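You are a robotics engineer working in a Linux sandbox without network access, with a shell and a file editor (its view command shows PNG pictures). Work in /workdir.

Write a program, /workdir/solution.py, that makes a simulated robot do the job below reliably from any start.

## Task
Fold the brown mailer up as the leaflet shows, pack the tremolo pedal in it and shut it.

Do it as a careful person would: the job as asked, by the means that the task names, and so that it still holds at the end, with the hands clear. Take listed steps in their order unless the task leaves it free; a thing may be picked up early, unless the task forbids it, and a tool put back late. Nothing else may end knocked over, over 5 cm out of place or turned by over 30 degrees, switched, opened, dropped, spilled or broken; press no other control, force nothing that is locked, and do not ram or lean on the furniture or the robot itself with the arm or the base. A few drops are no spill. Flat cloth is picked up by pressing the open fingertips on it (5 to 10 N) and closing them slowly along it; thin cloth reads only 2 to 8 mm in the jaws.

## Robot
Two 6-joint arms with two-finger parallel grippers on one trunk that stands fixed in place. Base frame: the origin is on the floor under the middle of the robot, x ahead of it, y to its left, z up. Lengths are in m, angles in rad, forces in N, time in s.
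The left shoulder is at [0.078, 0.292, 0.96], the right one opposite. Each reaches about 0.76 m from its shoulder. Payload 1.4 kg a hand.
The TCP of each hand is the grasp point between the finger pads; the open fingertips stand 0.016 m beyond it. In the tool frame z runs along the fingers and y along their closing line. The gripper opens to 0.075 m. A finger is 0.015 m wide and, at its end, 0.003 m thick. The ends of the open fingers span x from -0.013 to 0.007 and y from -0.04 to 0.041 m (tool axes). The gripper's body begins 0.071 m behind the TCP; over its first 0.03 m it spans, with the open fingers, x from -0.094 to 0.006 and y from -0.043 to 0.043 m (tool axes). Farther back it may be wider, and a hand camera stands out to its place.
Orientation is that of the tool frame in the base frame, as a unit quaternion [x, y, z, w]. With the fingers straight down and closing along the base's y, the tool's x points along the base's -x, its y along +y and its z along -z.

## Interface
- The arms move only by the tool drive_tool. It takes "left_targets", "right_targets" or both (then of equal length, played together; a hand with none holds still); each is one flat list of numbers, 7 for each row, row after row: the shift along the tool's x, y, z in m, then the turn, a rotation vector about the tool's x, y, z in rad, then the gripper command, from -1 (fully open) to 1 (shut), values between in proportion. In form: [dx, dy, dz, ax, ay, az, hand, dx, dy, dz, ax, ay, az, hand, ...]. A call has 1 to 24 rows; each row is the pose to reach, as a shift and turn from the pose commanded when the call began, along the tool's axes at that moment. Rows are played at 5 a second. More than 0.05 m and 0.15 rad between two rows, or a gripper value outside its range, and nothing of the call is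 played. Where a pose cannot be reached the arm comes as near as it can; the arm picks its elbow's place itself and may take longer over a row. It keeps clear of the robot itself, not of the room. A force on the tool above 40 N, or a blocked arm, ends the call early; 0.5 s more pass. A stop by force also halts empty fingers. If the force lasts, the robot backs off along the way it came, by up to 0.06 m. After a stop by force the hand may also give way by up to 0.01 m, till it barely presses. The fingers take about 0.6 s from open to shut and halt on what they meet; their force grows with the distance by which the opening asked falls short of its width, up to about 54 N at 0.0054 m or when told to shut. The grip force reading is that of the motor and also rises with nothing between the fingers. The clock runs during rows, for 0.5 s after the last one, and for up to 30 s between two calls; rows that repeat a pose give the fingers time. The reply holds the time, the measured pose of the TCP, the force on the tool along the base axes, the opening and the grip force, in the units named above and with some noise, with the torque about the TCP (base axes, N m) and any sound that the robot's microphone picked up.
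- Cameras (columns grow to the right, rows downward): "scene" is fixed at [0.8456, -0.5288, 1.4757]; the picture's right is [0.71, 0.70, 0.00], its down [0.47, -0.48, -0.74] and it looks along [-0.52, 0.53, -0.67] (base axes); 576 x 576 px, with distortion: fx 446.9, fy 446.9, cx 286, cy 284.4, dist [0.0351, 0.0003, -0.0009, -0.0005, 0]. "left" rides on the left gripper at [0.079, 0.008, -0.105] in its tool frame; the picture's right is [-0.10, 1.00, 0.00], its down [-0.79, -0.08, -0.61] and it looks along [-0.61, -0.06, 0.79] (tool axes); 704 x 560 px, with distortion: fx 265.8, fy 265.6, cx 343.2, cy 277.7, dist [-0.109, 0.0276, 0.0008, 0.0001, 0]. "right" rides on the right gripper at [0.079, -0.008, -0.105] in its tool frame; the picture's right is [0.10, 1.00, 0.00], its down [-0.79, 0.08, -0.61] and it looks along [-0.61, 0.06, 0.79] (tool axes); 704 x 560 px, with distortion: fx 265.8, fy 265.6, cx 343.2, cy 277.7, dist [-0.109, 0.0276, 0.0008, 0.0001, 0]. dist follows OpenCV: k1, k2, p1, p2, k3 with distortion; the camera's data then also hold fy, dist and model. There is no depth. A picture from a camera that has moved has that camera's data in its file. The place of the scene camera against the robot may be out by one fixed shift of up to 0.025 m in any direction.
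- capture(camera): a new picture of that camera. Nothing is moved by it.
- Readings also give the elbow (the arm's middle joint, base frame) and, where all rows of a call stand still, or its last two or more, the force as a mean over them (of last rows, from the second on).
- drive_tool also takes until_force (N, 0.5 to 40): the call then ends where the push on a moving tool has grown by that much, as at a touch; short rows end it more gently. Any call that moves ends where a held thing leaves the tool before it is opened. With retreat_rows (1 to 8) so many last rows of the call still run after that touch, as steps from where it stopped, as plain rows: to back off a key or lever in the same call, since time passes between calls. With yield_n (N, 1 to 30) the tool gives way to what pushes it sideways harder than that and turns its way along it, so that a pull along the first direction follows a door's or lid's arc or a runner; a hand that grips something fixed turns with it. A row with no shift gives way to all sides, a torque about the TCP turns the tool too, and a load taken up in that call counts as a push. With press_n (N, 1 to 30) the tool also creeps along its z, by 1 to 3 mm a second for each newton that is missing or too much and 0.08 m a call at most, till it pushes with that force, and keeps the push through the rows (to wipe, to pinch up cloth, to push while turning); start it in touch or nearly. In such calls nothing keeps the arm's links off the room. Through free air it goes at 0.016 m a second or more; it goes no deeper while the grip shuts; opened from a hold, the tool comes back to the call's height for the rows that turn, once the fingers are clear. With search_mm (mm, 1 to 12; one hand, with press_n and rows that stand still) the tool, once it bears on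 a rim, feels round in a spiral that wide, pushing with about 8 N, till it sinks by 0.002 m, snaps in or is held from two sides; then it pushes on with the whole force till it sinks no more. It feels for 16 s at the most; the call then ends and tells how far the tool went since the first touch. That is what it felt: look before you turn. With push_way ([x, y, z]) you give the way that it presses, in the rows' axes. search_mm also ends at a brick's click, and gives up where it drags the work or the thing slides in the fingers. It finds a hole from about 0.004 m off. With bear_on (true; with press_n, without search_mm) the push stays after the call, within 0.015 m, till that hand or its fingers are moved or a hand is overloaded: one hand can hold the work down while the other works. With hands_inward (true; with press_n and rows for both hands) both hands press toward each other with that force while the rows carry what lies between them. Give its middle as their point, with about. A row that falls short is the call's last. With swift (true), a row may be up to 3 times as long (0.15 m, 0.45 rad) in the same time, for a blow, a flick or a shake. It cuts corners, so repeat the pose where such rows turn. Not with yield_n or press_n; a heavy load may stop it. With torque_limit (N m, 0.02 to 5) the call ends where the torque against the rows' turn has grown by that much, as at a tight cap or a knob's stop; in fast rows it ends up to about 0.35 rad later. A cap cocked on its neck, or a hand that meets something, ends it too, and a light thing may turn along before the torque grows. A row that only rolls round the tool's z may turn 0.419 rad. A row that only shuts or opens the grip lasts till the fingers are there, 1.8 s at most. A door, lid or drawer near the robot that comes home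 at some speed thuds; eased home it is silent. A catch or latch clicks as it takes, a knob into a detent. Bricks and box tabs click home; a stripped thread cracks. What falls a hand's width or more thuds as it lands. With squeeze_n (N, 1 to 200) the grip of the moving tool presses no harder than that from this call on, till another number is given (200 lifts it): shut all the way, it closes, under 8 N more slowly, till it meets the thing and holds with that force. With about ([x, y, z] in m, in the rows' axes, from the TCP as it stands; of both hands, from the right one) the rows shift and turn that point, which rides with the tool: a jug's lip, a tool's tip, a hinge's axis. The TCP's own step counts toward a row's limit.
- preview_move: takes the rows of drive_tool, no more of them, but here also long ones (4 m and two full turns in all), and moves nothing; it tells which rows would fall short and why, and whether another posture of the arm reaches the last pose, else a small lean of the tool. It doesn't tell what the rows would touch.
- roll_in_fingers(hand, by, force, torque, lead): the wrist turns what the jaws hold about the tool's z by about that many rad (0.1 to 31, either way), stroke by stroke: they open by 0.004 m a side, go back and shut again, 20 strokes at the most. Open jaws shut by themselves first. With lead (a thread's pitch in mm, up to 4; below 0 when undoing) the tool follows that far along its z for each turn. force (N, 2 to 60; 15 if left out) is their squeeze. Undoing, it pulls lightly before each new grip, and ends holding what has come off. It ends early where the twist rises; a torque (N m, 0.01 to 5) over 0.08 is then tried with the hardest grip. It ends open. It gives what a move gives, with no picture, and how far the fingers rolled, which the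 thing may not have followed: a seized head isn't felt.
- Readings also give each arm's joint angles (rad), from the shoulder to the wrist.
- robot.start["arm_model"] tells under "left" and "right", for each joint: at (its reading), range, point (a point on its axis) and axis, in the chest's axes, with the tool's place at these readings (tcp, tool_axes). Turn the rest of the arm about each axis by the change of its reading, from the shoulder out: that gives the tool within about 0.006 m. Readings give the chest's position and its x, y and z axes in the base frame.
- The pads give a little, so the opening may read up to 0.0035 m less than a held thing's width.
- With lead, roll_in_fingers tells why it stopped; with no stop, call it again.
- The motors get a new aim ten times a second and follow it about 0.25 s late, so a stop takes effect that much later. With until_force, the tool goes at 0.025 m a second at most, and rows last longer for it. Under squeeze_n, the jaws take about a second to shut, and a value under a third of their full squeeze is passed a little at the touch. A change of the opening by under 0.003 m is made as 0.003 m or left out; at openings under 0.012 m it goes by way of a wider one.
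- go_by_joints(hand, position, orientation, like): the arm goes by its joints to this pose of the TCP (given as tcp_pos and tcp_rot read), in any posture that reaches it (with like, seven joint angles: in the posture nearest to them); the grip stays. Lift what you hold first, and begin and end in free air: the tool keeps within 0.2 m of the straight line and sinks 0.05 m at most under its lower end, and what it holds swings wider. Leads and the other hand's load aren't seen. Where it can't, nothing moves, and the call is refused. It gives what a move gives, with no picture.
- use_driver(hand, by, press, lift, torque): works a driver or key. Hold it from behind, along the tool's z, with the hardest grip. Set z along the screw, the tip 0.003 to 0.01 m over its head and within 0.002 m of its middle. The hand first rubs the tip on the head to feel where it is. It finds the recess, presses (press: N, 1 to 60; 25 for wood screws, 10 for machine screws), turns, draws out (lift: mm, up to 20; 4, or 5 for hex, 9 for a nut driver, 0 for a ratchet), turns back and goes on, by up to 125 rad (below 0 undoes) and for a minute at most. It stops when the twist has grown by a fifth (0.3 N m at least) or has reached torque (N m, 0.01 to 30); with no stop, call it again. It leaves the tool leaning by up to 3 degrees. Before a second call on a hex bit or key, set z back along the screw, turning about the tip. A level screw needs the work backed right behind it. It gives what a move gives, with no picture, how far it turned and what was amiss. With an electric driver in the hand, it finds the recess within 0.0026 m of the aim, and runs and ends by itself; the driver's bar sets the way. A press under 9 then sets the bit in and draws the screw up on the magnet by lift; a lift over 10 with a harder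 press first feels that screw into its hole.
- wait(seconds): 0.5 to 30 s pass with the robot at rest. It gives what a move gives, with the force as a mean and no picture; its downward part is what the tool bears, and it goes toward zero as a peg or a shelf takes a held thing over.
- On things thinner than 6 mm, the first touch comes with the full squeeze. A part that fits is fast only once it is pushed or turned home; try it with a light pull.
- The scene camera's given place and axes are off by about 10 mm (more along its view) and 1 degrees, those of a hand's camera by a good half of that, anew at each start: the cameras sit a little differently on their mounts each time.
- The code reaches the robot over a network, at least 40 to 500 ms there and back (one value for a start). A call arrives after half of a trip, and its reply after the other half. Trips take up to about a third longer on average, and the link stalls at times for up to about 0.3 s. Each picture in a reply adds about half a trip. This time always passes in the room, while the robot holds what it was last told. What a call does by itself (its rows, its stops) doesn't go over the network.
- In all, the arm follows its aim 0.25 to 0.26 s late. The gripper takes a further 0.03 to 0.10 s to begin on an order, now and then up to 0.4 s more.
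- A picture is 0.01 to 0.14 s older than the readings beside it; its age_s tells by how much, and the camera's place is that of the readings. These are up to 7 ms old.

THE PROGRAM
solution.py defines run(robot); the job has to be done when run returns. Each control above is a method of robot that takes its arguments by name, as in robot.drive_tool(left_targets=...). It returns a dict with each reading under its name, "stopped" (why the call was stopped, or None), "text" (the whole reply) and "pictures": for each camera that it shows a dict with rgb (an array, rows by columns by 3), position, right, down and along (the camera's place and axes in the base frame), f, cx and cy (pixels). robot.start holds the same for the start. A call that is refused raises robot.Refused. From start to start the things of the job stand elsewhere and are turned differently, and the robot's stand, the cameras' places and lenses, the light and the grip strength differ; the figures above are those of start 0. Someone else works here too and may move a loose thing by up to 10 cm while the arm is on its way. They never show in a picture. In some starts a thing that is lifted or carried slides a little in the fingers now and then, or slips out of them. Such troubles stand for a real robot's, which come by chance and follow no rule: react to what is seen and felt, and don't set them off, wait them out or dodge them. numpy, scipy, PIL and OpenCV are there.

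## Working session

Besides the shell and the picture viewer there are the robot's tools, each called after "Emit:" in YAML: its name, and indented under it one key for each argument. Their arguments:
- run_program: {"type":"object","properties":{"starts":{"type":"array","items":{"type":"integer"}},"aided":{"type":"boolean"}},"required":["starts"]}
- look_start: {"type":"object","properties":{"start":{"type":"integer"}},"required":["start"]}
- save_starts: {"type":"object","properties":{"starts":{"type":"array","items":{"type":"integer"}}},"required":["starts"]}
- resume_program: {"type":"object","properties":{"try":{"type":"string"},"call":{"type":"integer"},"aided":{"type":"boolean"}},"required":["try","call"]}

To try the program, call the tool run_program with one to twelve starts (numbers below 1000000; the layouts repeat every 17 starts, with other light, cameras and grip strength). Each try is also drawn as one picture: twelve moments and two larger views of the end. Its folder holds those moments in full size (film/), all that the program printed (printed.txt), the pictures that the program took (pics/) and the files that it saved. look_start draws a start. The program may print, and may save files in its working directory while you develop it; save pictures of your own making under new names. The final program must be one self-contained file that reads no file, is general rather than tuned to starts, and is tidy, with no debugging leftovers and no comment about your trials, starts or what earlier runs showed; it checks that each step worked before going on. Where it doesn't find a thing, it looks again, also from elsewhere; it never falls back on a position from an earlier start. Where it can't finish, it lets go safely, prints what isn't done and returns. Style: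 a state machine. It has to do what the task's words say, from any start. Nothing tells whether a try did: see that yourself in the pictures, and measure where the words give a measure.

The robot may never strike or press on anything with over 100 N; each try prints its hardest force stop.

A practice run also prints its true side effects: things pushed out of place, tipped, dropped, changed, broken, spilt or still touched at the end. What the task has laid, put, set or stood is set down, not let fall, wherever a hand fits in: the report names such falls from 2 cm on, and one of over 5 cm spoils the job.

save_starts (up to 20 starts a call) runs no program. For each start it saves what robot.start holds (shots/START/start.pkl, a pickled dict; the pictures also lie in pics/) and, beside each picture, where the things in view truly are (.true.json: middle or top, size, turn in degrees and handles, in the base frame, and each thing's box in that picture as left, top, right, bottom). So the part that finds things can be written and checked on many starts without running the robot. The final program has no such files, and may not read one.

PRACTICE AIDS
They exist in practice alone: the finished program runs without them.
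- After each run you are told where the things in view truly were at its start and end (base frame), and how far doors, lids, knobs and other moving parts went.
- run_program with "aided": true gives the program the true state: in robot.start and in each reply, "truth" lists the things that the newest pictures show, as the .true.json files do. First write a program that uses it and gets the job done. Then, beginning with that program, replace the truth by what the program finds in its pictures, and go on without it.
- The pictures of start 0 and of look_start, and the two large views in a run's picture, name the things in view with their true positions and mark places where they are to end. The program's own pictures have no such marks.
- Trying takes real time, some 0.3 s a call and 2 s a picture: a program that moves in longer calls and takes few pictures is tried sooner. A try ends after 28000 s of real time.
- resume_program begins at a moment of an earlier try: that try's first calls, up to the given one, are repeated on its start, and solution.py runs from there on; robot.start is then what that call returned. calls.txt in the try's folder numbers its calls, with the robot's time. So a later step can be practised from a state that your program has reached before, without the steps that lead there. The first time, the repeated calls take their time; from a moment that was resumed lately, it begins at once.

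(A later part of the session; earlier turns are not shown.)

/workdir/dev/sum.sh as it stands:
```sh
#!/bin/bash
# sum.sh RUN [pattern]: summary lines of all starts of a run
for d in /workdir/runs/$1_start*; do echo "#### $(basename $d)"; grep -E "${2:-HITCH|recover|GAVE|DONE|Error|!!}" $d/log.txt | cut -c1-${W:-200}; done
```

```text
truly, parts that move: brown mailer back wall turns from 90 (shut) to 0 (open) degrees: -0 at the start, -0.1 to 147.6 on the way, 83.4 at the end; brown mailer left back ear turns from 90 (shut) to 0 (open) degrees: 0 at the start, -30.7 to 0.7 on the way, -14.5 at the end; brown mailer lid turns from 90 (shut) to 0 (open) degrees: -0 at the start, -3 to 3.2 on the way, -0.3 at the end; brown mailer left outer wall turns from 90 (shut) to 0 (open) degrees: -0 at the start, -0 to 0.2 on the way, 0.2 at the end; brown mailer left lid wing turns from 90 (shut) to 0 (open) degrees: 0 at the start, 0 to 33.9 on the way, 20.5 at the end; brown mailer right back ear turns from 90 (shut) to 0 (open) degrees: 0 at the start, -30.7 to 0.6 on the way, -14.5 at the end; brown mailer left wall top turns from 90 (shut) to 0 (open) degrees: -0 at the start, -0.3 to -0 on the way, -0.2 at the end; brown mailer front wall turns from 90 (shut) to 0 (open) degrees: 0 at the start, 0 to 0.3 on the way, 0.3 at the end

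start 28: the program ran to its end; ended at 894 s after 376 calls; force stops 0; side effects: none; picture: runs/080_start28/film.png
truly, at the start (base frame, m): brown mailer middle [0.332, 0.119, 0.741], turned -58.0 degrees; tremolo pedal middle [0.581, -0.078, 0.756], turned -48.0 degrees; brown mailer inside top [0.335, 0.121, 0.743], turned -58.0 degrees; brown mailer left back ear middle [0.342, 0.243, 0.741], turned to 0.0 degrees (shut 90.0, open 0.0); brown mailer left lid wing middle [0.409, 0.276, 0.741], turned to 0.0 degrees (shut 90.0, open 0.0); brown mailer left outer wall middle [0.273, 0.214, 0.741], turned to -0.0 degrees (shut 90.0, open 0.0); brown mailer left wall top middle [0.255, 0.242, 0.741], turned to -0.0 degrees (shut 90.0, open 0.0); brown mailer left inner wall middle [0.239, 0.268, 0.741], turned to -0.0 degrees (shut 90.0, open 0.0); brown mailer back wall middle [0.396, 0.159, 0.741], turned to -0.0 degrees (shut 90.0, open 0.0); brown mailer lid middle [0.459, 0.198, 0.741], turned to -0.0 degrees (shut 90.0, open 0.0); brown mailer tuck flap middle [0.518, 0.235, 0.741], turned to -0.0 degrees (shut 90.0, open 0.0); brown mailer left front ear middle [0.216, 0.164, 0.741], turned to -0.0 degrees (shut 90.0, open 0.0); mailer leaflet middle [0.527, 0.499, 0.873], turned -38.0 degrees; brown mailer front wall middle [0.268, 0.079, 0.741], turned to 0.0 degrees (shut 90.0, open 0.0); brown mailer right lid wing middle [0.508, 0.119, 0.741], turned to 0.0 degrees (shut 90.0, open 0.0); brown mailer right back ear middle [0.448, 0.073, 0.741], turned to 0.0 degrees (shut 90.0, open 0.0)
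truly, at the end (base frame, m): brown mailer right wall top middle [0.458, -0.07, 0.8], turned to 88.6 degrees (shut 90.0, open 0.0); brown mailer left wall top middle [0.463, 0.091, 0.8], turned to 80.2 degrees (shut 90.0, open 0.0); brown mailer right outer wall middle [0.457, -0.073, 0.771], turned to 89.5 degrees (shut 90.0, open 0.0); brown mailer left outer wall middle [0.463, 0.094, 0.771], turned to 89.6 degrees (shut 90.0, open 0.0); brown mailer right lid wing middle [0.459, -0.061, 0.777], turned to 90.3 degrees (shut 90.0, open 0.0); brown mailer right inner wall middle [0.458, -0.066, 0.771], turned to 90.7 degrees (shut 90.0, open 0.0); brown mailer left inner wall middle [0.463, 0.087, 0.772], turned to 98.9 degrees (shut 90.0, open 0.0); brown mailer left lid wing middle [0.464, 0.082, 0.777], turned to 90.2 degrees (shut 90.0, open 0.0); brown mailer lid middle [0.461, 0.01, 0.798], turned to 91.2 degrees (shut 90.0, open 0.0); brown mailer back wall middle [0.506, 0.009, 0.771], turned to 91.3 degrees (shut 90.0, open 0.0); brown mailer tuck flap middle [0.416, 0.012, 0.77], turned to 88.4 degrees (shut 90.0, open 0.0); brown mailer front wall middle [0.413, 0.012, 0.77], turned to 89.1 degrees (shut 90.0, open 0.0); mailer leaflet middle [0.527, 0.499, 0.873], turned -38.0 degrees; green mini plug middle [0.726, -0.027, 0.754], turned -45.0 degrees; green mini plug middle [0.751, -0.052, 0.754], turned -45.0 degrees; yellow mini plug middle [0.775, -0.076, 0.754], turned -45.0 degrees
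truly, parts that move: brown mailer left back ear turns from 90 (shut) to 0 (open) degrees: 0 at the start, -34.1 to 167.7 on the way, 89.4 at the end; brown mailer left lid wing turns from 90 (shut) to 0 (open) degrees: 0 at the start, -8.7 to 136.7 on the way, 90.2 at the end; brown mailer left outer wall turns from 90 (shut) to 0 (open) degrees: -0 at the start, -0 to 90.5 on the way, 89.6 at the end; brown mailer left wall top turns from 90 (shut) to 0 (open) degrees: -0 at the start, -0.2 to 98.8 on the way, 80.2 at the end; brown mailer left inner wall turns from 90 (shut) to 0 (open) degrees: -0 at the start, -0 to 100.6 on the way, 98.9 at the end; brown mailer back wall turns from 90 (shut) to 0 (open) degrees: -0 at the start, -0 to 148.3 on the way, 91.3 at the end; brown mailer lid turns from 90 (shut) to 0 (open) degrees: -0 at the start, -7.3 to 91.5 on the way, 91.2 at the end; brown mailer tuck flap turns from 90 (shut) to 0 (open) degrees: -0 at the start, -0.1 to 133.6 on the way, 88.4 at the end

start 29: the program ran to its end; ended at 189 s after 83 calls; force stops 1, the hardest at 40 N; side effects: none; picture: runs/080_start29/film.png
truly, at the start (base frame, m): brown mailer middle [0.301, 0.073, 0.741], turned -9.0 degrees; tremolo pedal middle [0.565, -0.128, 0.756], turned 162.0 degrees; brown mailer inside top [0.301, 0.077, 0.743], turned -9.0 degrees; brown mailer back wall middle [0.313, 0.148, 0.741], turned to -0.0 degrees (shut 90.0, open 0.0); brown mailer lid middle [0.325, 0.221, 0.741], turned to -0.0 degrees (shut 90.0, open 0.0); brown mailer right lid wing middle [0.416, 0.206, 0.741], turned to 0.0 degrees (shut 90.0, open 0.0); brown mailer right back ear middle [0.411, 0.13, 0.741], turned to 0.0 degrees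 (shut 90.0, open 0.0); brown mailer tuck flap middle [0.336, 0.29, 0.741], turned to -0.0 degrees (shut 90.0, open 0.0); brown mailer right outer wall middle [0.412, 0.055, 0.741], turned to -0.0 degrees (shut 90.0, open 0.0); brown mailer left lid wing middle [0.233, 0.236, 0.741], turned to 0.0 degrees (shut 90.0, open 0.0); brown mailer left back ear middle [0.214, 0.162, 0.741], turned to 0.0 degrees (shut 90.0, open 0.0); brown mailer right wall top middle [0.444, 0.05, 0.741], turned to -0.0 degrees (shut 90.0, open 0.0); brown mailer right inner wall middle [0.475, 0.045, 0.741], turned to -0.0 degrees (shut 90.0, open 0.0); brown mailer left outer wall middle [0.19, 0.091, 0.741], turned to -0.0 degrees (shut 90.0, open 0.0); brown mailer front wall middle [0.289, -0.001, 0.741], turned to 0.0 degrees (shut 90.0, open 0.0); brown mailer right front ear middle [0.387, -0.016, 0.741], turned to -0.0 degrees (shut 90.0, open 0.0)
truly, at the end (base frame, m): brown mailer middle [0.382, 0.06, 0.742], turned -69.0 degrees; tremolo pedal middle [0.635, -0.164, 0.756], turned -167.0 degrees; brown mailer inside top [0.385, 0.061, 0.743], turned -69.0 degrees; brown mailer right inner wall middle [0.446, -0.104, 0.742], turned to 0.1 degrees (shut 90.0, open 0.0); brown mailer right wall top middle [0.435, -0.075, 0.742], turned to -0.1 degrees (shut 90.0, open 0.0); brown mailer left inner wall middle [0.317, 0.224, 0.742], turned to 0.2 degrees (shut 90.0, open 0.0); brown mailer right outer wall middle [0.423, -0.045, 0.742], turned to -0.0 degrees (shut 90.0, open 0.0); brown mailer left wall top middle [0.329, 0.195, 0.742], turned to -0.2 degrees (shut 90.0, open 0.0); brown mailer left back ear middle [0.414, 0.18, 0.742], turned to 0.1 degrees (shut 90.0,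 open 0.0); brown mailer left outer wall middle [0.341, 0.165, 0.742], turned to 0.0 degrees (shut 90.0, open 0.0); brown mailer right front ear middle [0.349, -0.06, 0.742], turned to 0.2 degrees (shut 90.0, open 0.0); brown mailer right back ear middle [0.487, -0.006, 0.742], turned to 0.3 degrees (shut 90.0, open 0.0); brown mailer left lid wing middle [0.487, 0.201, 0.742], turned to 0.3 degrees (shut 90.0, open 0.0); brown mailer left front ear middle [0.276, 0.126, 0.742], turned to 0.1 degrees (shut 90.0, open 0.0); tremolo footswitch middle [0.608, -0.173, 0.778], slid to -0.0 (shut 0.0, open 0.003); brown mailer back wall middle [0.452, 0.088, 0.742], turned to 0.0 degrees (shut 90.0, open 0.0)
truly, parts that move: brown mailer back wall turns from 90 (shut) to 0 (open) degrees: -0 at the start, -0.4 to 0.1 on the way, 0 at the end; brown mailer lid turns from 90 (shut) to 0 (open) degrees: -0 at the start, -0 to 0.2 on the way, -0 at the end; brown mailer right lid wing turns from 90 (shut) to 0 (open) degrees: 0 at the start, 0 to 0.7 on the way, 0.6 at the end; brown mailer right back ear turns from 90 (shut) to 0 (open) degrees: 0 at the start, 0 to 0.4 on the way, 0.3 at the end; brown mailer tuck flap turns from 90 (shut) to 0 (open) degrees: -0 at the start, -0 to 0.6 on the way, 0.6 at the end; brown mailer right outer wall turns from 90 (shut) to 0 (open) degrees: -0 at the start, -0.2 to 0.1 on the way, -0 at the end; brown mailer left lid wing turns from 90 (shut) to 0 (open) degrees: 0 at the start, 0 to 0.3 on the way, 0.3 at the end; brown mailer left back ear turns from 90 (shut) to 0 (open) degrees: 0 at the start, 0 to 0.4 on the way, 0.1 at the end

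start 31: the program ran to its end; ended at 442 s after 164 calls; force stops 2, the hardest at 40 N; side effects: none; picture: runs/080_start31/film.png
truly, at the start (base frame, m): brown mailer middle [0.355, 0.024, 0.741], turned -32.0 degrees; tremolo pedal middle [0.632, -0.157, 0.756], turned 57.0 degrees; brown mailer inside top [0.358, 0.027, 0.743], turned -32.0 degrees; brown mailer left outer wall middle [0.26, 0.083, 0.741], turned to -0.0 degrees (shut 90.0, open 0.0); brown mailer left wall top middle [0.233, 0.101, 0.741], turned to -0.0 degrees (shut 90.0, open 0.0); brown mailer left inner wall middle [0.206, 0.117, 0.741], turned to -0.0 degrees (shut 90.0, open 0.0); brown mailer left back ear middle [0.31, 0.139, 0.741], turned to 0.0 degrees (shut 90.0, open 0.0); brown mailer left front ear middle [0.231, 0.014, 0.741], turned to -0.0 degrees (shut 90.0, open 0.0); brown mailer left lid wing middle [0.356, 0.199, 0.741], turned to 0.0 degrees (shut 90.0, open 0.0); brown mailer back wall middle [0.396, 0.088, 0.741], turned to -0.0 degrees (shut 90.0, open 0.0); brown mailer front wall middle [0.316, -0.04, 0.741], turned to 0.0 degrees (shut 90.0, open 0.0); brown mailer lid middle [0.435, 0.15, 0.741], turned to -0.0 degrees (shut 90.0, open 0.0); brown mailer right back ear middle [0.479, 0.033, 0.741], turned to 0.0 degrees (shut 90.0, open 0.0); brown mailer right outer wall middle [0.451, -0.036, 0.741], turned to -0.0 degrees (shut 90.0, open 0.0); brown mailer tuck flap middle [0.472, 0.21, 0.741], turned to -0.0 degrees (shut 90.0, open 0.0); brown mailer right front ear middle [0.401, -0.092, 0.741], turned to -0.0 degrees (shut 90.0, open 0.0)
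truly, at the end (base frame, m): brown mailer middle [0.434, 0.066, 0.741], turned -68.0 degrees; tremolo pedal middle [0.632, -0.157, 0.756], turned 57.0 degrees; brown mailer inside top [0.438, 0.068, 0.743], turned -68.0 degrees; brown mailer left lid wing middle [0.463, 0.176, 0.842], turned to 20.1 degrees (shut 90.0, open 0.0); brown mailer right front ear middle [0.422, -0.046, 0.768], turned to -5.7 degrees (shut 90.0, open 0.0); brown mailer left inner wall middle [0.369, 0.23, 0.742], turned to -0.3 degrees (shut 90.0, open 0.0); brown mailer right inner wall middle [0.5, -0.098, 0.742], turned to 0.0 degrees (shut 90.0, open 0.0); brown mailer right wall top middle [0.488, -0.068, 0.742], turned to -0.4 degrees (shut 90.0, open 0.0); brown mailer left wall top middle [0.38, 0.201, 0.742], turned to -0.3 degrees (shut 90.0, open 0.0); brown mailer left back ear middle [0.451, 0.18, 0.767], turned to -11.7 degrees (shut 90.0, open 0.0); brown mailer right lid wing middle [0.539, 0.008, 0.84], turned to -1.2 degrees (shut 90.0, open 0.0); brown mailer right outer wall middle [0.476, -0.038, 0.742], turned to 0.2 degrees (shut 90.0, open 0.0); brown mailer left front ear middle [0.348, 0.139, 0.768], turned to -5.7 degrees (shut 90.0, open 0.0); brown mailer left outer wall middle [0.392, 0.171, 0.742], turned to 0.5 degrees (shut 90.0, open 0.0); brown mailer right back ear middle [0.525, -0.005, 0.767], turned to -11.8 degrees (shut 90.0, open 0.0); tremolo rate knob middle [0.618, -0.179, 0.777], turned to 140.0 degrees (shut 0.0, open 270.0)
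truly, parts that move: brown mailer left outer wall turns from 90 (shut) to 0 (open) degrees: -0 at the start, -0 to 0.7 on the way, 0.5 at the end; brown mailer left wall top turns from 90 (shut) to 0 (open) degrees: -0 at the start, -0.4 to -0 on the way, -0.3 at the end; brown mailer left inner wall turns from 90 (shut) to 0 (open) degrees: -0 at the start, -0.3 to 0.2 on the way, -0.3 at the end; brown mailer left back ear turns from 90 (shut) to 0 (open) degrees: 0 at the start, -32.6 to 0.5 on the way, -11.7 at the end; brown mailer left front ear turns from 90 (shut) to 0 (open) degrees: -0 at the start, -12.3 to 0.4 on the way, -5.7 at the end; brown mailer left lid wing turns from 90 (shut) to 0 (open) degrees: 0 at the start, 0 to 33.7 on the way, 20.1 at the end; brown mailer back wall turns from 90 (shut) to 0 (open) degrees: -0 at the start, -0.1 to 148 on the way, 74 at the end; brown mailer front wall turns from 90 (shut) to 0 (open) degrees: 0 at the start, 0 to 139.5 on the way, 136.4 at the end

start 33: the program ran to its end; ended at 263 s after 113 calls; force stops 0; side effects: none; picture: runs/080_start33/film.png
truly, at the start (base frame, m): brown mailer middle [0.276, 0.076, 0.741], turned -28.0 degrees; tremolo pedal middle [0.587, -0.072, 0.756], turned -152.0 degrees; brown mailer inside top [0.278, 0.08, 0.743], turned -28.0 degrees; brown mailer lid middle [0.347, 0.208, 0.741], turned to -0.0 degrees (shut 90.0, open 0.0); brown mailer back wall middle [0.312, 0.143, 0.741], turned to -0.0 degrees (shut 90.0, open 0.0); brown mailer right lid wing middle [0.428, 0.164, 0.741], turned to 0.0 degrees (shut 90.0, open 0.0); brown mailer right back ear middle [0.399, 0.095, 0.741], turned to 0.0 degrees (shut 90.0, open 0.0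); brown mailer tuck flap middle [0.38, 0.27, 0.741], turned to -0.0 degrees (shut 90.0, open 0.0); brown mailer left lid wing middle [0.265, 0.252, 0.741], turned to 0.0 degrees (shut 90.0, open 0.0); brown mailer left back ear middle [0.223, 0.189, 0.741], turned to 0.0 degrees (shut 90.0, open 0.0); brown mailer right outer wall middle [0.376, 0.023, 0.741], turned to -0.0 degrees (shut 90.0, open 0.0); brown mailer right wall top middle [0.404, 0.008, 0.741], turned to -0.0 degrees (shut 90.0, open 0.0); brown mailer left outer wall middle [0.177, 0.129, 0.741], turned to -0.0 degrees (shut 90.0, open 0.0); brown mailer right inner wall middle [0.432, -0.007, 0.741], turned to -0.0 degrees (shut 90.0, open 0.0); brown mailer front wall middle [0.241, 0.01, 0.741], turned to 0.0 degrees (shut 90.0, open 0.0); brown mailer left wall top middle [0.149, 0.145, 0.741], turned to -0.0 degrees (shut 90.0, open 0.0)
truly, at the end (base frame, m): brown mailer middle [0.399, 0.067, 0.742], turned -85.0 degrees; tremolo pedal middle [0.624, -0.178, 0.756], turned -168.0 degrees; brown mailer inside top [0.403, 0.068, 0.743], turned -85.0 degrees; brown mailer left inner wall middle [0.383, 0.243, 0.742], turned to 0.1 degrees (shut 90.0, open 0.0); brown mailer left wall top middle [0.386, 0.212, 0.742], turned to -0.1 degrees (shut 90.0, open 0.0); brown mailer left outer wall middle [0.389, 0.179, 0.742], turned to 0.0 degrees (shut 90.0, open 0.0); brown mailer left back ear middle [0.463, 0.174, 0.742], turned to 0.4 degrees (shut 90.0, open 0.0); brown mailer right inner wall middle [0.414, -0.108, 0.742], turned to 0.3 degrees (shut 90.0, open 0.0); brown mailer right wall top middle [0.411, -0.077, 0.742], turned to -0.3 degrees (shut 90.0, open 0.0); brown mailer left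 front ear middle [0.316, 0.16, 0.742], turned to 0.1 degrees (shut 90.0, open 0.0); brown mailer right outer wall middle [0.409, -0.045, 0.742], turned to 0.1 degrees (shut 90.0, open 0.0); brown mailer right back ear middle [0.481, -0.026, 0.742], turned to 0.4 degrees (shut 90.0, open 0.0); brown mailer right front ear middle [0.334, -0.039, 0.742], turned to 0.1 degrees (shut 90.0, open 0.0); brown mailer left lid wing middle [0.539, 0.173, 0.742], turned to 0.7 degrees (shut 90.0, open 0.0); brown mailer right lid wing middle [0.555, -0.012, 0.742], turned to 0.3 degrees (shut 90.0, open 0.0); brown mailer back wall middle [0.474, 0.074, 0.742], turned to -0.0 degrees (shut 90.0, open 0.0)
truly, parts that move: brown mailer lid turns from 90 (shut) to 0 (open) degrees: -0 at the start, -0 to 0.1 on the way, 0 at the end; brown mailer back wall turns from 90 (shut) to 0 (open) degrees: -0 at the start, -0 to 0.1 on the way, -0 at the end; brown mailer right lid wing turns from 90 (shut) to 0 (open) degrees: 0 at the start, 0 to 0.4 on the way, 0.3 at the end; brown mailer right back ear turns from 90 (shut) to 0 (open) degrees: 0 at the start, 0 to 0.4 on the way, 0.4 at the end; brown mailer tuck flap turns from 90 (shut) to 0 (open) degrees: -0 at the start, -0 to 0.2 on the way, 0.2 at the end; brown mailer left lid wing turns from 90 (shut) to 0 (open) degrees: 0 at the start, 0 to 0.7 on the way, 0.7 at the end; brown mailer left back ear turns from 90 (shut) to 0 (open) degrees: 0 at the start, 0 to 0.4 on the way, 0.4 at the end; brown mailer right outer wall turns from 90 (shut) to 0 (open) degrees: -0 at the start, -0.1 to 0.3 on the way, 0.1 at the end
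```

```bash
cd /workdir; W=170 dev/sum.sh 080 'HITCH|recover |GAVE|DONE|Error|stopped:|!!!!'; for s in 17 18 28; do grep "== lid" runs/080_start$s/log.txt | cut -c1-50; done
```

```text
#### 080_start17
!!!! HITCH place blank the blank would not slide into place
!!!! HITCH left side up a move was stopped: stopped in row 4 (left hand): the force on the tool passed its limit at 40 N (the readings are from after the stop); the comma
!!!! HITCH lid the lid did not stay shut
!!!! HITCH tuck the tuck flap was missed
!!!! HITCH tuck the tuck flap was missed
GAVE UP
#### 080_start18
!!!! HITCH place blank the blank would not slide into place
!!!! HITCH right ears an ear did not stay in
DONE
#### 080_start19
!!!! HITCH place blank the blank would not slide into place
!!!! HITCH start front wall a pose was out of reach
!!!! HITCH start front wall a pose was out of reach
GAVE UP
#### 080_start21
!!!! HITCH place blank the blank would not slide into place
!!!! HITCH place blank the blank would not slide into place
GAVE UP
#### 080_start22
!!!! HITCH open way a move was stopped: stopped in row 6 (right hand): the arm was blocked; the commanded pose is now the measured one
!!!! in recover a pose was out of reach
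!!!! HITCH open way a move was stopped: stopped in row 24 (right hand): the arm was blocked; the commanded pose is now the measured one
!!!! in recover a pose was out of reach
GAVE UP
#### 080_start23
!!!! HITCH left side locked a move was stopped: stopped in row 2 (left hand): the force on the tool passed its limit at 41 N (the readings are from after the stop); the c
!!!! HITCH left side locked a move was stopped: stopped in row 3 (left hand): the force on the tool passed its limit at 41 N (the readings are from after the stop); the c
GAVE UP
#### 080_start25
!!!! HITCH right side locked a move was stopped: stopped in row 3 (right hand): the force on the tool passed its limit at 40 N (the readings are from after the stop); the
!!!! HITCH right side locked the side did not click home
GAVE UP
#### 080_start27
!!!! HITCH place blank the blank would not slide into place
!!!! HITCH back wall a pose was out of reach
!!!! in recover a pose was out of reach
!!!! HITCH back wall a move was stopped: stopped in row 14 (right hand): the force on the tool passed its limit at 40 N (the readings are from after the stop); the comman
!!!! in recover a pose was out of reach
GAVE UP
#### 080_start28
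!!!! HITCH right ears an ear did not stay in
!!!! HITCH pack pedal the pedal is not in the hand
!!!! HITCH lid the lid did not stay shut
!!!! HITCH tuck the tuck flap was missed
!!!! HITCH tuck the tuck flap was missed
GAVE UP
#### 080_start29
!!!! HITCH clear pedal the pedal is not in the hand
!!!! in recover a pose was out of reach
!!!! HITCH place blank a pose was out of reach
!!!! in recover a move was stopped: stopped in row 4 (left hand): the force on the tool passed its limit at 40 N (the readings are from after the stop); the commanded pos
!!!! HITCH place blank the blank would not slide into place
GAVE UP
#### 080_start31
!!!! HITCH place blank the blank would not slide into place
!!!! HITCH front wall a move was stopped: stopped in row 6 (left hand): the force on the tool passed its limit at 40 N (the readings are from after the stop); the command
!!!! HITCH front wall a move was stopped: stopped in row 5 (left hand): the force on the tool passed its limit at 40 N (the readings are from after the stop); the command
GAVE UP
#### 080_start33
!!!! HITCH open way the wing did not come up
!!!! HITCH open way the wing did not come up
GAVE UP
== lid call 349 t=904 wall=2616 lbe89 lt81 lo90 lw
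```

```bash
cd /workdir; for s in 21 29; do echo "### $s"; awk '/== survey/{p=1} p' runs/080_start$s/log.txt | cut -c1-170 | head -60; done
```

```text
### 21
== survey call 14 t=23 wall=77 
15 find_pedal: R[497,-140,186] F[0,0,-1] w0 
   pedal True true [0.608, -0.187, 0.756] 25.0 tilt 0 err [3.0, 6.4, -1.1]
== clear pedal call 17 t=28 wall=89 
   look#0 378 0.99 err [0.2, 0.1, 0.1]  1.3s
20 slide_blan: R[491,-87,47] F[-1,-1,0] w0 L[317,109,50] F[-1,0,0] w0 
21 slide_blan: R[488,-89,1] F[-1,1,12] w0 L[317,109,5] F[1,0,13] w0 
22 slide_blan: R[444,-89,1] F[5,0,9] w0 L[418,169,4] F[-7,-2,14] w0 box[50,18,-26,0,1] 
23 slide_blan: R[439,-95,68] F[0,0,0] w0 L[441,170,70] F[-1,0,-1] w0 box[52,19,-27,0,1] 
24 rest: R[-1,-175,113] F[0,0,-1] w0 L[0,176,112] F[0,0,-1] w0 box[-21,-14,14,0,1] 
   look#1 563 0.99 err [0.5, -0.3, -0.3]  1.3s
27 slide_blan: R[459,-93,46] F[-2,-1,0] w0 L[328,202,47] F[1,-1,-1] w0 
28 slide_blan: R[457,-93,0] F[2,1,13] w0 L[327,200,4] F[-1,0,16] w0 
29 slide_blan: R[448,-92,0] F[6,0,13] w0 L[368,220,4] F[-6,-2,12] w0 box[14,5,-6,0,1] 
30 slide_blan: R[442,-96,70] F[1,-1,-1] w0 L[386,224,70] F[0,0,-1] w0 box[15,6,-7,0,1] 
31 rest: R[-2,-174,112] F[2,0,1] w0 L[0,175,115] F[1,0,1] w0 box[-7,-5,7,0,1] 
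   look#2 540 1.00 err [0.8, 0.0, -0.2]  1.3s
34 slide_blan: R[454,-91,47] F[1,1,0] w0 L[360,215,47] F[1,-1,0] w0 
35 slide_blan: R[451,-90,0] F[0,0,10] w0 L[358,216,3] F[2,-1,17] w0 
36 slide_blan: R[447,-91,0] F[6,1,14] w0 L[369,222,4] F[-6,-3,11] w0 box[3,1,-1,0,1] 
37 slide_blan: R[442,-95,70] F[2,1,-1] w0 L[384,224,69] F[1,0,0] w0 box[3,2,-2,0,1] 
38 rest: R[-2,-173,112] F[1,0,0] w0 L[-1,175,115] F[1,-1,0] w0 box[-4,-3,5,0,1] 
   look#3 534 1.00 err [1.1, -0.1, -0.3]  1.4s
41 slide_blan: R[451,-90,48] F[0,0,1] w0 L[371,219,49] F[1,0,0] w0 
42 slide_blan: R[450,-91,0] F[0,1,9] w0 L[370,219,3] F[-1,-1,16] w0 
43 slide_blan: R[446,-91,0] F[6,1,13] w0 L[373,222,4] F[-7,-2,14] w0 
44 slide_blan: R[441,-94,68] F[0,0,-1] w0 L[387,224,71] F[0,-1,0] w0 
45 rest: R[-1,-175,112] F[1,0,0] w0 L[0,176,114] F[1,-1,1] w0 box[-3,-3,5,0,1] 
!!!! HITCH place blank the blank would not slide into place
46 recover: L[0,-176,114] F[1,0,0] w0 box[-3,-3,5,0,1] 
47 recover: R[-1,-175,112] F[1,1,0] w0 box[-3,-3,5,0,1] 
48 rest: R[-1,-175,112] F[1,-1,0] w0 L[-1,176,114] F[1,0,0] w0 box[-3,-3,5,0,1] 
   look#4 541 1.00 err [0.5, 0.1, -0.5]  1.3s
== recovered call 51 t=98 wall=260 
   look#5 544 1.00 err [0.5, 0.1, -0.5]  1.3s
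54 slide_blan: R[450,-90,46] F[0,-1,0] w0 L[370,220,49] F[-1,1,0] w0 
55 slide_blan: R[448,-91,0] F[1,2,10] w0 L[370,220,4] F[0,-1,12] w0 
56 slide_blan: R[444,-91,0] F[4,2,14] w0 L[374,223,4] F[-6,-2,11] w0 
57 slide_blan: R[441,-96,69] F[0,0,0] w0 L[384,223,70] F[0,1,-1] w0 
58 rest: R[-1,-174,112] F[2,-1,0] w0 L[0,176,113] F[2,-1,0] w0 box[-3,-3,4,0,1] 
   look#6 532 1.00 err [1.2, 0.2, 0.1]  1.3s
61 slide_blan: R[450,-89,47] F[-1,-1,0] w0 L[371,220,48] F[-1,0,1] w0 
62 slide_blan: R[448,-90,1] F[2,0,9] w0 L[372,220,4] F[-1,-1,12] w0 
63 slide_blan: R[444,-90,0] F[6,0,13] w0 L[374,222,4] F[-6,-2,13] w0 
64 slide_blan: R[440,-95,70] F[-1,-1,0] w0 L[386,222,70] F[0,-1,0] w0 
65 rest: R[-1,-176,112] F[2,0,0] w0 L[1,175,114] F[-1,-1,1] w0 box[-3,-3,4,0,1] 
   look#7 544 1.00 err [1.1, 0.5, 0.1]  1.3s
68 slide_blan: R[448,-92,47] F[0,0,0] w0 L[371,220,48] F[-1,0,-1] w0 
69 slide_blan: R[447,-91,1] F[2,1,12] w0 L[371,220,4] F[-1,0,14] w0 
70 slide_blan: R[444,-91,0] F[4,0,13] w0 L[374,223,4] F[-6,-2,14] w0 
71 slide_blan: R[442,-96,69] F[1,0,-1] w0 L[385,222,71] F[1,0,0] w0 
72 rest: R[-1,-175,112] F[1,0,0] w0 L[-1,175,114] F[1,-1,-1] w0 box[-3,-3,4,0,1] 
   look#8 538 1.00 err [1.2, 0.2, 0.0]  1.3s
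75 slide_blan: R[450,-91,48] F[0,0,0] w0 L[373,219,47] F[0,0,0] w0 
76 slide_blan: R[448,-92,0] F[-1,0,8] w0 L[370,220,3] F[1,0,17] w0 
77 slide_blan: R[444,-92,0] F[6,1,12] w0 L[373,223,4] F[-7,-2,13] w0 
78 slide_blan: R[440,-96,68] F[-1,-1,-1] w0 L[386,223,70] F[1,-1,-1] w0 
79 rest: R[-3,-176,112] F[1,0,0] w0 L[0,175,113] F[1,0,0] w0 box[-3,-3,4,0,1] 
!!!! HITCH place blank the blank would not slide into place
80 recover: L[0,-175,113] F[1,0,0] w0 box[-3,-3,4,0,1] 
### 29
== survey call 14 t=30 wall=78 
15 find_pedal: R[501,-139,190] F[-2,-2,-1] w0 
   pedal True true [0.565, -0.128, 0.756] 162.0 tilt 0 err [3.5, -9.8, 1.0]
   grasp -108 (32, 0)
17 take_pedal: R[-1,-41,90] F[0,0,1] w72 
   pedal True true [0.565, -0.128, 0.756] 162.0 tilt 0 err [1.3, -4.7, 0.4]
19 take_pedal: R[-1,-28,63] F[0,-2,0] w72 
20 take_pedal: R[1,-4,18] F[2,-1,0] w72 
21 take_pedal: g50 R[0,-4,18] F[1,-2,0] w44 
22 carry: g51 R[0,-2,34] F[0,0,-2] w44 
   !! stopped in row 5 (right hand): the held thing left the tool; the commanded pose is now the measured one
24 carry: g50 R[-1,3,39] F[0,3,3] w16 
!!!! HITCH clear pedal the pedal is not in the hand
25 recover: R[-194,-347,114] F[1,-3,0] w22 
   !! left hand out of reach, approached as far as the arm can: row 19 (row 19: the arm would meet the robot's body; short by 0.017 m and 0.0 rad)
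!!!! in recover a pose was out of reach
== recovered call 27 t=61 wall=139 
28 find_pedal: R[500,-141,189] F[-3,0,-1] w0 
   pedal True true [0.61, -0.158, 0.756] 167.0 tilt 0 err [2.6, -8.2, 0.2]
   grasp -104 (32, 0)
30 take_pedal: R[1,-38,90] F[0,0,1] w72 
   pedal True true [0.61, -0.158, 0.756] 167.0 tilt 0 err [1.1, -5.6, 0.0]
32 take_pedal: R[1,-26,64] F[0,-2,1] w72 
33 take_pedal: R[2,-1,19] F[1,-2,0] w72 
34 take_pedal: g50 R[1,-1,19] F[0,0,2] w44 
35 carry: g51 R[1,-1,33] F[0,1,-3] w44 
36 carry: g50 R[1,1,39] F[0,1,0] w44 
37 carry: g51 R[0,-3,19] F[0,0,2] w44 
38 put_pedal: R[0,-38,86] F[-1,2,0] w68 
39 find_pedal: R[500,-141,189] F[-2,-1,-1] w0 
   pedal True true [0.635, -0.164, 0.756] -167.0 tilt 0 err [-1.3, -9.3, -0.1]
== clear pedal call 41 t=91 wall=203 
   look#0 371 0.81 err [-0.8, -1.0, 0.4]  3.9s
45 slide_blan: R[448,70,48] F[1,1,0] w0 L[303,213,48] F[-2,0,0] w0 
46 slide_blan: R[445,69,5] F[-2,-2,19] w0 L[303,212,3] F[-1,0,5] w0 
   !! left hand out of reach, approached as far as the arm can: row 23 (row 23: the arm can't take that pose from this posture; short by 0.009 m and 0.0 rad)
!!!! HITCH place blank a pose was out of reach
   !! stopped in row 4 (left hand): the force on the tool passed its limit at 40 N (the readings are from after the stop); the commanded pose is now the measured one
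!!!! in recover a move was stopped: stopped in row 4 (left hand): the force on the tool passed its limit at 40 N (the readings are from after the stop); the commanded pos
== recovered call 49 t=112 wall=262 
   look#1 167 0.85 err [3.2, -2.3, -0.3]  1.3s
52 slide_blan: R[490,-16,48] F[-2,0,0] w0 L[309,181,48] F[1,-1,1] w0 box[-3,2,0,0,1] 
53 slide_blan: R[487,-18,3] F[-4,-3,17] w0 L[310,181,3] F[1,0,14] w0 box[-3,2,0,0,1] 
54 slide_blan: R[448,-87,3] F[4,5,10] w0 L[420,167,6] F[-1,1,1] w0 box[-14,-19,-15,0,1] 
55 slide_blan: R[443,-94,71] F[2,2,0] w0 L[398,174,76] F[0,-1,-1] w0 box[-15,-19,-16,0,1] 
56 rest: R[0,-176,116] F[-2,-1,1] w0 L[6,172,115] F[1,0,0] w0 box[-24,2,17,0,1] 
   look#2 553 0.99 err [1.5, -1.9, 0.8]  1.3s
59 slide_blan: R[463,-74,47] F[0,0,0] w0 L[321,210,47] F[2,0,0] w0 box[-1,2,-1,0,1] 
60 slide_blan: R[462,-73,2] F[1,1,13] w0 L[322,209,3] F[0,-1,12] w0 box[-1,2,-1,0,1] 
61 slide_blan: R[451,-86,2] F[4,4,12] w0 L[415,216,4] F[0,1,0] w0 box[-2,0,-4,0,1] 
62 slide_blan: R[442,-94,71] F[0,0,-1] w0 L[395,222,74] F[-1,0,0] w0 box[-4,-1,-4,0,1] 
63 rest: R[-1,-176,113] F[1,1,1] w0 L[5,172,115] F[1,0,0] w0 box[-26,-2,14,0,1] 
   look#3 554 1.00 err [2.1, -1.6, -0.1]  1.3s
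66 slide_blan: R[454,-83,48] F[-1,-1,0] w0 L[332,209,47] F[2,-1,-1] w0 box[-2,2,0,0,1] 
67 slide_blan: R[454,-83,2] F[0,0,12] w0 L[334,209,3] F[-2,1,10] w0 box[-2,2,0,0,1] 
68 slide_blan: R[450,-87,2] F[6,4,12] w0 L[417,217,4] F[-1,0,0] w0 box[2,2,-2,0,1] 
69 slide_blan: R[442,-93,70] F[0,0,0] w0 L[393,222,74] F[1,-1,0] w0 box[2,2,-3,0,1] 
70 rest: R[0,-176,114] F[0,0,0] w0 L[6,173,115] F[-1,-1,-1] w0 box[-22,-1,11,0,1] 
   look#4 558 0.99 err [1.0, -1.5, 0.7]  1.2s
73 slide_blan: R[453,-85,49] F[0,0,1] w0 L[341,212,48] F[1,0,0] w0 box[-1,2,-1,0,1] 
```

```bash
cd /workdir; grep -A14 -E "^(46|47|48|53|54) " runs/080_start29/texts.txt | grep -E "^[0-9]+ |left.*joint|left.*tcp|reach|stopped" | cut -c1-330; head -c 1500 runs/080_start29/texts.txt
```

```text
46 time: 102.4
left_tcp_pos: [0.3201, 0.212, 0.7609]
left_tcp_rot: [0.556, 0.826, -0.05, 0.073]
left_joint angles: [0.363, 0.387, 0.0, 2.332, 0.302, 1.44, -0.815]
47 time: 108.2
left_tcp_pos: [0.5768, 0.1459, 0.7828]
left_tcp_rot: [0.556, 0.827, -0.028, 0.084]
left_joint angles: [0.321, 1.421, 0.0, 0.279, 1.293, 1.471, -0.857]
left hand out of reach, approached as far as the arm can: row 23 (row 23: the arm can't take that pose from this posture; short by 0.009 m and 0.0 rad)
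48 time: 110.9
left_tcp_pos: [0.5551, 0.157, 0.7629]
left_tcp_rot: [0.557, 0.829, -0.022, 0.035]
left_joint angles: [0.326, 1.365, 0.0, 0.478, 1.244, 1.51, -0.855]
53 time: 120.3
left_tcp_pos: [0.3257, 0.1794, 0.7612]
left_tcp_rot: [0.559, 0.823, -0.04, 0.096]
left_joint angles: [0.466, 0.401, 0.0, 2.307, 0.251, 1.466, -0.719]
54 time: 123.8
left_tcp_pos: [0.4351, 0.1686, 0.7649]
left_tcp_rot: [0.562, 0.816, -0.028, 0.131]
left_joint angles: [0.37, 0.635, 0.0, 1.885, 0.379, 1.456, -0.824]
1 time: 3.8
left_tcp_pos: [0.3548, 0.2307, 0.8852]
left_tcp_rot: [-0.088, 0.988, -0.127, 0.011]
left_wrist_force: [0.2, 0.4, -0.5]
left_mean force: [0.8, 0.25, 0.37]
left_moment: [0.01, -0.02, 0.04]
left_width: 0.0
left_grasp_force: 33.8
left_joint angles: [0.061, 0.279, 0.0, 1.913, 0.887, 1.323, 0.246]
left_elbow: [0.152, 0.294, 1.2139]
right_tcp_pos: [0.4167, -0.1127, 0.8862]
right_tcp_rot: [-0.09, 0.988, 0.127, -0.008]
right_wrist_force: [-2.0, -0.9, -0.6]
right_mean force: [-1.35, -0.28, -0.16]
right_moment: [-0.02, -0.04, 0.01]
right_width: 0.0
right_grasp_force: 38.7
right_joint angles: [0.361, 0.665, 0.0, 1.332, 1.093, 1.323, 0.187]
right_elbow: [0.2311, -0.235, 1.1681]
left joints allow a turn about the tool's z of: [2.443, -1.92]
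right joints allow a turn about the tool's z of: [1.92, -2.269]
chest position: [0.0001, 0.0002, 0.96]
chest axes: [[1.0, 0.0, 0.0], [0.0, 1.0, 0.0], [0.0, 0.0, 1.0]]
2 taken
3 taken
4 taken
5 time: 12.5
left_tcp_pos: [0.3047, 0.1779, 0.8542]
left_tcp_rot: [0.476, 0.853, 0.103, 0.189]
left_wrist_force: [0.9, -0.1, -0.4]
left_mean force: [0.8, -0.69, -0.11]
left_moment: [0.01, 0.02, -0.01]
left_width: 0.0
left_grasp_force: 34.0
left_joint angles: [0.682, -0.014, 0.0, 2.412, 0.396, 1.836, -0.382]
left_elbow: [0.0729, 0.29, 1.2239]
right_tcp_pos: [0.3507, -0.0774, 0.8535]
right_tcp_rot: [-0.62, 0.754, -0.069, 0.206]
right_wrist_force: [1.1, 0.0, 0.3]
right_mean force: [0.61, 0.51, -0.22]
right_moment: [-0.01, 0.0, -0.03]
right_width: 0.0
right_
```

```bash
cd /workdir; show(){ echo "### $1"; awk "/$2/{p=1} p" runs/080_start$1/log.txt | cut -c1-${W:-175} | head -${3:-20}; }; show 19 "== back wall" 14; show 22 "== place blank" 14; show 27 "== measure" 22; show 33 "== place blank" 26; show 31 "== start front" 14
```

```text
### 19
== back wall call 122 t=281 wall=692 B87 lbe-14 rbe-14 lw26
   !! right hand out of reach, approached as far as the arm can: row 20 (row 20: the arm would meet the robot's body; short by 0.005 m and 0.035 rad)
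!!!! HITCH start front wall a pose was out of reach
124 recover: L[16,-174,178] F[1,0,-1] w0 
125 recover: R[-118,-178,118] F[0,0,0] w36 
126 rest: R[3,-179,115] F[-1,1,0] w36 L[-1,175,114] F[-1,0,1] w0 
   look#8 480 0.94 err [-0.5, -0.3, 0.1]  1.2s
== recovered call 129 t=302 wall=725 B87 lbe-14 rbe-14 lw26
130 lift_front: R[-108,-44,71] F[0,0,2] w36 L[13,15,179] F[-1,0,0] w0 
131 lift_front: L[147,16,152] F[-1,1,-1] w0 box[6,0,0,20,18] B76
   !! right hand out of reach, approached as far as the arm can: row 1 (row 1: the arm would meet the robot's body; short by 0.008 m and 0.017 rad)
!!!! HITCH start front wall a pose was out of reach
133 recover: L[148,-176,149] F[1,0,0] w0 box[3,2,0,0,0] lbe-11 rbe-12 L0
134 recover: R[-129,-178,157] F[0,0,0] w22 box[3,2,0,0,0] 
### 22
== place blank call 46 t=87 wall=230 
47 calibrate: R[-1,-169,129] F[-1,0,0] w0 L[1,170,129] F[0,0,0] w0 box[2,1,1,0,1] 
51 calibrate: R[-12,-134,96] F[-1,0,0] w0 L[-12,135,96] F[0,0,1] w0 box[2,1,1,0,1] 
55 calibrate: R[-53,-135,101] F[0,0,0] w0 L[-52,134,100] F[0,0,0] w0 box[2,1,1,0,1] 
58 calibrate: R[-51,-128,101] F[-1,1,-1] w0 L[-50,127,100] F[-1,0,0] w0 box[2,1,1,0,1] 
61 calibrate: R[-33,-134,96] F[0,0,0] w0 L[-30,134,95] F[0,0,1] w0 box[2,1,1,0,1] 
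64 calibrate: R[-23,-139,108] F[1,0,0] w0 L[-21,139,110] F[1,0,1] w0 box[2,1,1,0,1] 
67 calibrate: R[49,-135,115] F[-1,0,-1] w0 L[50,135,114] F[-1,0,0] w0 box[2,1,1,0,1] 
70 calibrate: R[19,-135,121] F[0,0,-1] w0 L[21,135,120] F[-1,1,0] w0 box[2,1,1,0,1] 
73 calibrate: R[28,-140,111] F[-3,0,0] w0 L[30,141,110] F[-1,2,1] w0 box[2,1,1,0,1] 
   calib n19 misfit 1.3 max 2.6 gauge [1.0, 1.6, -0.0] at [385.0, 70.0, 7.0] 6s
== measure call 76 t=129 wall=362 
78 press: R[76,17,-11] F[6,-5,18] w0 
79 get_under: L[132,-120,8] F[-2,-1,1] w40 
### 27
== measure call 118 t=219 wall=555 
120 press: R[74,14,-11] F[1,-1,22] w0 
121 get_under: L[132,-121,6] F[-1,-1,1] w40 
122 get_under: L[133,-121,-1] F[-1,-1,10] w40 
123 get_under: L[138,-113,9] F[-1,-2,0] w40 lw10
125 lift_wing: L[120,-159,58] F[2,0,-1] w40 lw20
126 let_go: R[49,61,86] F[1,-1,0] w0 
   look#9 290 0.98 err [1.4, -0.8, -0.0] lw20/20 2.1s
== open way call 129 t=252 wall=631 lw20
131 press: R[-29,45,-7] F[2,-2,20] w0 
132 raise_back: L[121,-139,24] F[-1,0,2] w0 
133 raise_back: L[121,-62,41] F[1,-3,-1] w0 box[3,-2,-3,0,0] B32 L3 lw34
134 raise_back: L[8,-54,55] F[3,1,3] w0 box[4,-2,-3,0,0] B135 L-3 lw21
135 raise_back: R[-39,81,2] F[-3,1,15] w0 box[-10,-2,3,0,0] B131 L0
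136 raise_back: L[-11,-57,35] F[3,-4,14] w0 box[-10,-2,3,0,0] B145 lbe-21 rbe-21
138 raise_back: L[10,-189,128] F[0,0,-1] w0 box[-12,-1,4,0,0] B87 lbe-14 rbe-14
   !! right hand out of reach, approached as far as the arm can: row 7 (row 7: joint 6 at its end (1 is at the shoulder); short by 0.012 m and 0.017 rad)
!!!! HITCH back wall a pose was out of reach
140 recover: L[10,-188,128] F[0,-1,-2] w0 box[-11,-1,4,0,0] 
   !! right hand out of reach, approached as far as the arm can: row 5 (row 5: joint 6 at its end (1 is at the shoulder); short by 0.011 m and 0.0 rad)
!!!! in recover a pose was out of reach
== recovered call 142 t=294 wall=736 B87 lbe-14 lw21 rbe-14
### 33
== place blank call 52 t=120 wall=296 
53 calibrate: R[-1,-170,128] F[0,0,-1] w0 L[-1,170,129] F[-1,0,0] w0 
57 calibrate: R[-11,-134,96] F[2,0,0] w0 L[-11,134,96] F[-1,0,0] w0 
60 calibrate: R[-53,-133,100] F[1,0,0] w0 L[-52,134,100] F[0,0,0] w0 
63 calibrate: R[-51,-127,101] F[-1,0,0] w0 L[-51,127,101] F[0,0,1] w0 
66 calibrate: R[-32,-135,96] F[0,0,0] w0 L[-31,135,95] F[0,1,1] w0 
69 calibrate: R[-23,-139,109] F[2,-1,0] w0 L[-21,139,109] F[0,-1,0] w0 
72 calibrate: R[48,-133,116] F[-2,-1,0] w0 L[50,134,115] F[-1,1,0] w0 
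75 calibrate: R[20,-134,121] F[-1,0,0] w0 L[21,134,121] F[-1,1,0] w0 
78 calibrate: R[29,-140,112] F[0,-1,0] w0 L[28,141,110] F[0,0,1] w0 
   calib n19 misfit 1.3 max 2.5 gauge [-11.0, 1.9, 0.9] at [382.0, 62.0, 13.0] 5s
== measure call 81 t=165 wall=415 
83 press: R[77,14,-10] F[5,-3,21] w0 
84 get_under: L[134,-122,7] F[-1,-1,0] w40 
85 get_under: L[133,-122,0] F[-2,-1,8] w40 
86 get_under: L[145,-107,20] F[0,1,-1] w40 box[4,4,-4,0,1] 
88 lift_wing: L[121,-160,59] F[1,0,0] w40 box[4,4,-4,0,1] 
89 let_go: R[56,46,167] F[1,-1,-2] w0 box[4,4,-4,0,1] 
   look#4 285 0.96 err [2.2, -0.5, -0.3] lw2/0 2.1s
!!!! HITCH open way the wing did not come up
92 recover: L[83,-182,113] F[0,0,-2] w40 box[-2,0,0,0,1] 
93 recover: R[57,-160,175] F[0,0,0] w0 box[-2,0,0,0,1] 
94 rest: R[15,-162,156] F[-1,0,-1] w0 L[0,174,115] F[-1,1,0] w40 box[-2,0,0,0,1] 
   look#5 496 1.00 err [-0.0, -0.4, -0.2]  1.2s
== recovered call 97 t=214 wall=520 
99 press: R[84,6,6] F[-2,1,6] w0 
### 31
== start front wall call 135 t=356 wall=842 lbe-12 lw20 B72 F50 rbe-12
136 raise_fron: L[-2,69,98] F[0,-1,0] w0 
137 press: L[18,43,-1] F[-2,-1,26] w0 
138 raise_fron: R[-103,-72,89] F[0,0,1] w0 
139 raise_fron: R[-91,-37,22] F[-1,0,1] w0 L[20,42,1] F[-1,0,25] w0 
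140 raise_fron: R[-20,-39,40] F[-1,0,2] w0 F132
141 raise_fron: L[24,39,4] F[0,1,14] w0 
   !! stopped in row 6 (left hand): the force on the tool passed its limit at 40 N (the readings are from after the stop); the commanded pose is now the measured one
!!!! HITCH front wall a move was stopped: stopped in row 6 (left hand): the force on the tool passed its limit at 40 N (the readings are from after the stop); the commanded po
143 recover: L[19,-176,113] F[1,1,0] w0 box[5,1,2,0,0] lfe-8 F139 rfe-8
144 recover: R[-38,-177,113] F[1,0,-1] w0 box[19,-6,7,0,0] lfe-5 rfe-5
145 rest: R[-1,-178,112] F[-1,0,0] w0 L[0,174,114] F[-1,-1,0] w0 box[19,-6,7,0,0] F80
   look#11 419 0.74 err [-0.1, 0.1, 0.6] lfe1/-5 F51/80 rfe1/-5 3.7s
== recovered call 149 t=398 wall=928 lbe-12 lfe-5 lw20 B73 F80 rbe-12 rfe-5
```

```bash
cd /workdir; t(){ awk -v a=$2 -v b=$3 '/^[0-9]+ /{n=$1} n>=a && n<=b' runs/080_start$1/texts.txt | grep -vE "chest|elbow|moment|width|grasp_force|allow|mean force|${4:-zzz}" | cut -c1-260; }; echo 33; t 33 82 89 "^left"; echo 22; t 22 78 82 "^left"; sed -n '/^79 /,/GAVE/p' runs/080_start22/log.txt | cut -c1-200
```

```text
33
82 time: 170.6
right_tcp_pos: [0.4554, 0.0344, 0.791]
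right_tcp_rot: [0.869, -0.189, 0.075, -0.45]
right_wrist_force: [-0.9, -0.7, 0.4]
right_joint angles: [0.639, 0.735, 0.0, 2.121, -0.583, 1.129, -1.869]
83 time: 174.0
right_tcp_pos: [0.4607, 0.0547, 0.7458]
right_tcp_rot: [0.873, -0.199, 0.064, -0.44]
right_wrist_force: [4.0, 3.7, 20.6]
right_joint angles: [0.672, 0.909, 0.0, 1.995, -0.613, 1.157, -1.833]
84 time: 177.4
right_tcp_pos: [0.4701, 0.0628, 0.7629]
right_tcp_rot: [0.861, -0.18, 0.089, -0.467]
right_wrist_force: [-0.6, -1.7, 4.4]
right_joint angles: [0.672, 0.908, 0.0, 1.993, -0.688, 1.154, -1.848]
85 time: 179.0
right_tcp_pos: [0.4701, 0.0628, 0.7629]
right_tcp_rot: [0.861, -0.18, 0.089, -0.467]
right_wrist_force: [1.4, -0.3, 3.5]
right_joint angles: [0.672, 0.908, 0.0, 1.993, -0.686, 1.154, -1.848]
86 time: 184.7
right_tcp_pos: [0.471, 0.0618, 0.7631]
right_tcp_rot: [0.861, -0.181, 0.091, -0.465]
right_wrist_force: [1.1, -1.0, 3.9]
right_joint angles: [0.672, 0.906, 0.0, 1.993, -0.684, 1.161, -1.848]
87 time: 190.6
right_tcp_pos: [0.471, 0.0618, 0.7631]
right_tcp_rot: [0.861, -0.181, 0.091, -0.465]
right_wrist_force: [1.6, -0.5, 2.7]
right_joint angles: [0.672, 0.906, 0.0, 1.991, -0.682, 1.161, -1.848]
88 time: 192.4
right_tcp_pos: [0.4709, 0.0618, 0.7631]
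right_tcp_rot: [0.862, -0.181, 0.091, -0.465]
right_wrist_force: [0.1, -0.1, 2.6]
right_joint angles: [0.672, 0.906, 0.0, 1.991, -0.682, 1.161, -1.848]
89 time: 196.4
right_tcp_pos: [0.4434, 0.014, 0.9189]
right_tcp_rot: [0.779, -0.078, 0.188, -0.593]
right_wrist_force: [0.9, 0.9, -2.1]
right_joint angles: [0.572, 0.497, 0.0, 2.41, -1.065, 0.997, -1.927]
22
78 time: 137.5
right_tcp_pos: [0.4558, 0.0491, 0.7359]
right_tcp_rot: [0.881, -0.231, 0.082, -0.404]
right_wrist_force: [5.8, 5.9, 18.3]
right_joint angles: [0.707, 0.906, 0.0, 1.998, -0.571, 1.267, -1.792]
79 time: 139.9
right_tcp_pos: [0.4558, 0.049, 0.7358]
right_tcp_rot: [0.881, -0.231, 0.082, -0.404]
right_wrist_force: [4.5, 3.3, 20.5]
right_joint angles: [0.707, 0.906, 0.0, 1.998, -0.571, 1.269, -1.792]
80 time: 141.3
right_tcp_pos: [0.4558, 0.0489, 0.7358]
right_tcp_rot: [0.881, -0.231, 0.082, -0.404]
right_wrist_force: [5.2, 4.8, 20.0]
right_joint angles: [0.707, 0.906, 0.0, 1.998, -0.571, 1.269, -1.792]
81 time: 143.3
right_tcp_pos: [0.4658, 0.0567, 0.7514]
right_tcp_rot: [0.87, -0.215, 0.106, -0.432]
right_wrist_force: [-0.3, -0.6, 4.3]
right_joint angles: [0.705, 0.906, 0.0, 1.997, -0.646, 1.269, -1.808]
stops so far: 1
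stopped in row 6 (right hand): the arm was blocked; the commanded pose is now the measured one
82 time: 146.6
right_tcp_pos: [0.4658, 0.0567, 0.7515]
right_tcp_rot: [0.87, -0.215, 0.106, -0.431]
right_wrist_force: [-1.1, -0.7, 5.0]
right_joint angles: [0.705, 0.904, 0.0, 1.997, -0.642, 1.269, -1.808]
stops so far: 1
79 get_under: L[132,-120,8] F[-2,-1,1] w40 
80 get_under: L[133,-119,-1] F[0,-1,8] w40 
   !! stopped in row 6 (right hand): the arm was blocked; the commanded pose is now the measured one
!!!! HITCH open way a move was stopped: stopped in row 6 (right hand): the arm was blocked; the commanded pose is now the measured one
82 recover: L[136,-174,110] F[0,1,-1] w40 
   !! right hand out of reach, approached as far as the arm can: row 18 (row 18: joint 6 at its end (1 is at the shoulder); short by 0.015 m and 0.0 rad)
!!!! in recover a pose was out of reach
== recovered call 84 t=152 wall=416 
   !! stopped in row 24 (right hand): the arm was blocked; the commanded pose is now the measured one
!!!! HITCH open way a move was stopped: stopped in row 24 (right hand): the arm was blocked; the commanded pose is now the measured one
86 recover: L[136,-175,113] F[0,0,0] w40 box[3,2,0,0,1] 
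   !! right hand out of reach, approached as far as the arm can: row 19 (row 19: joint 6 at its end (1 is at the shoulder); short by 0.009 m and 0.0 rad)
!!!! in recover a pose was out of reach
== recovered call 88 t=165 wall=442 
GAVE UP
```

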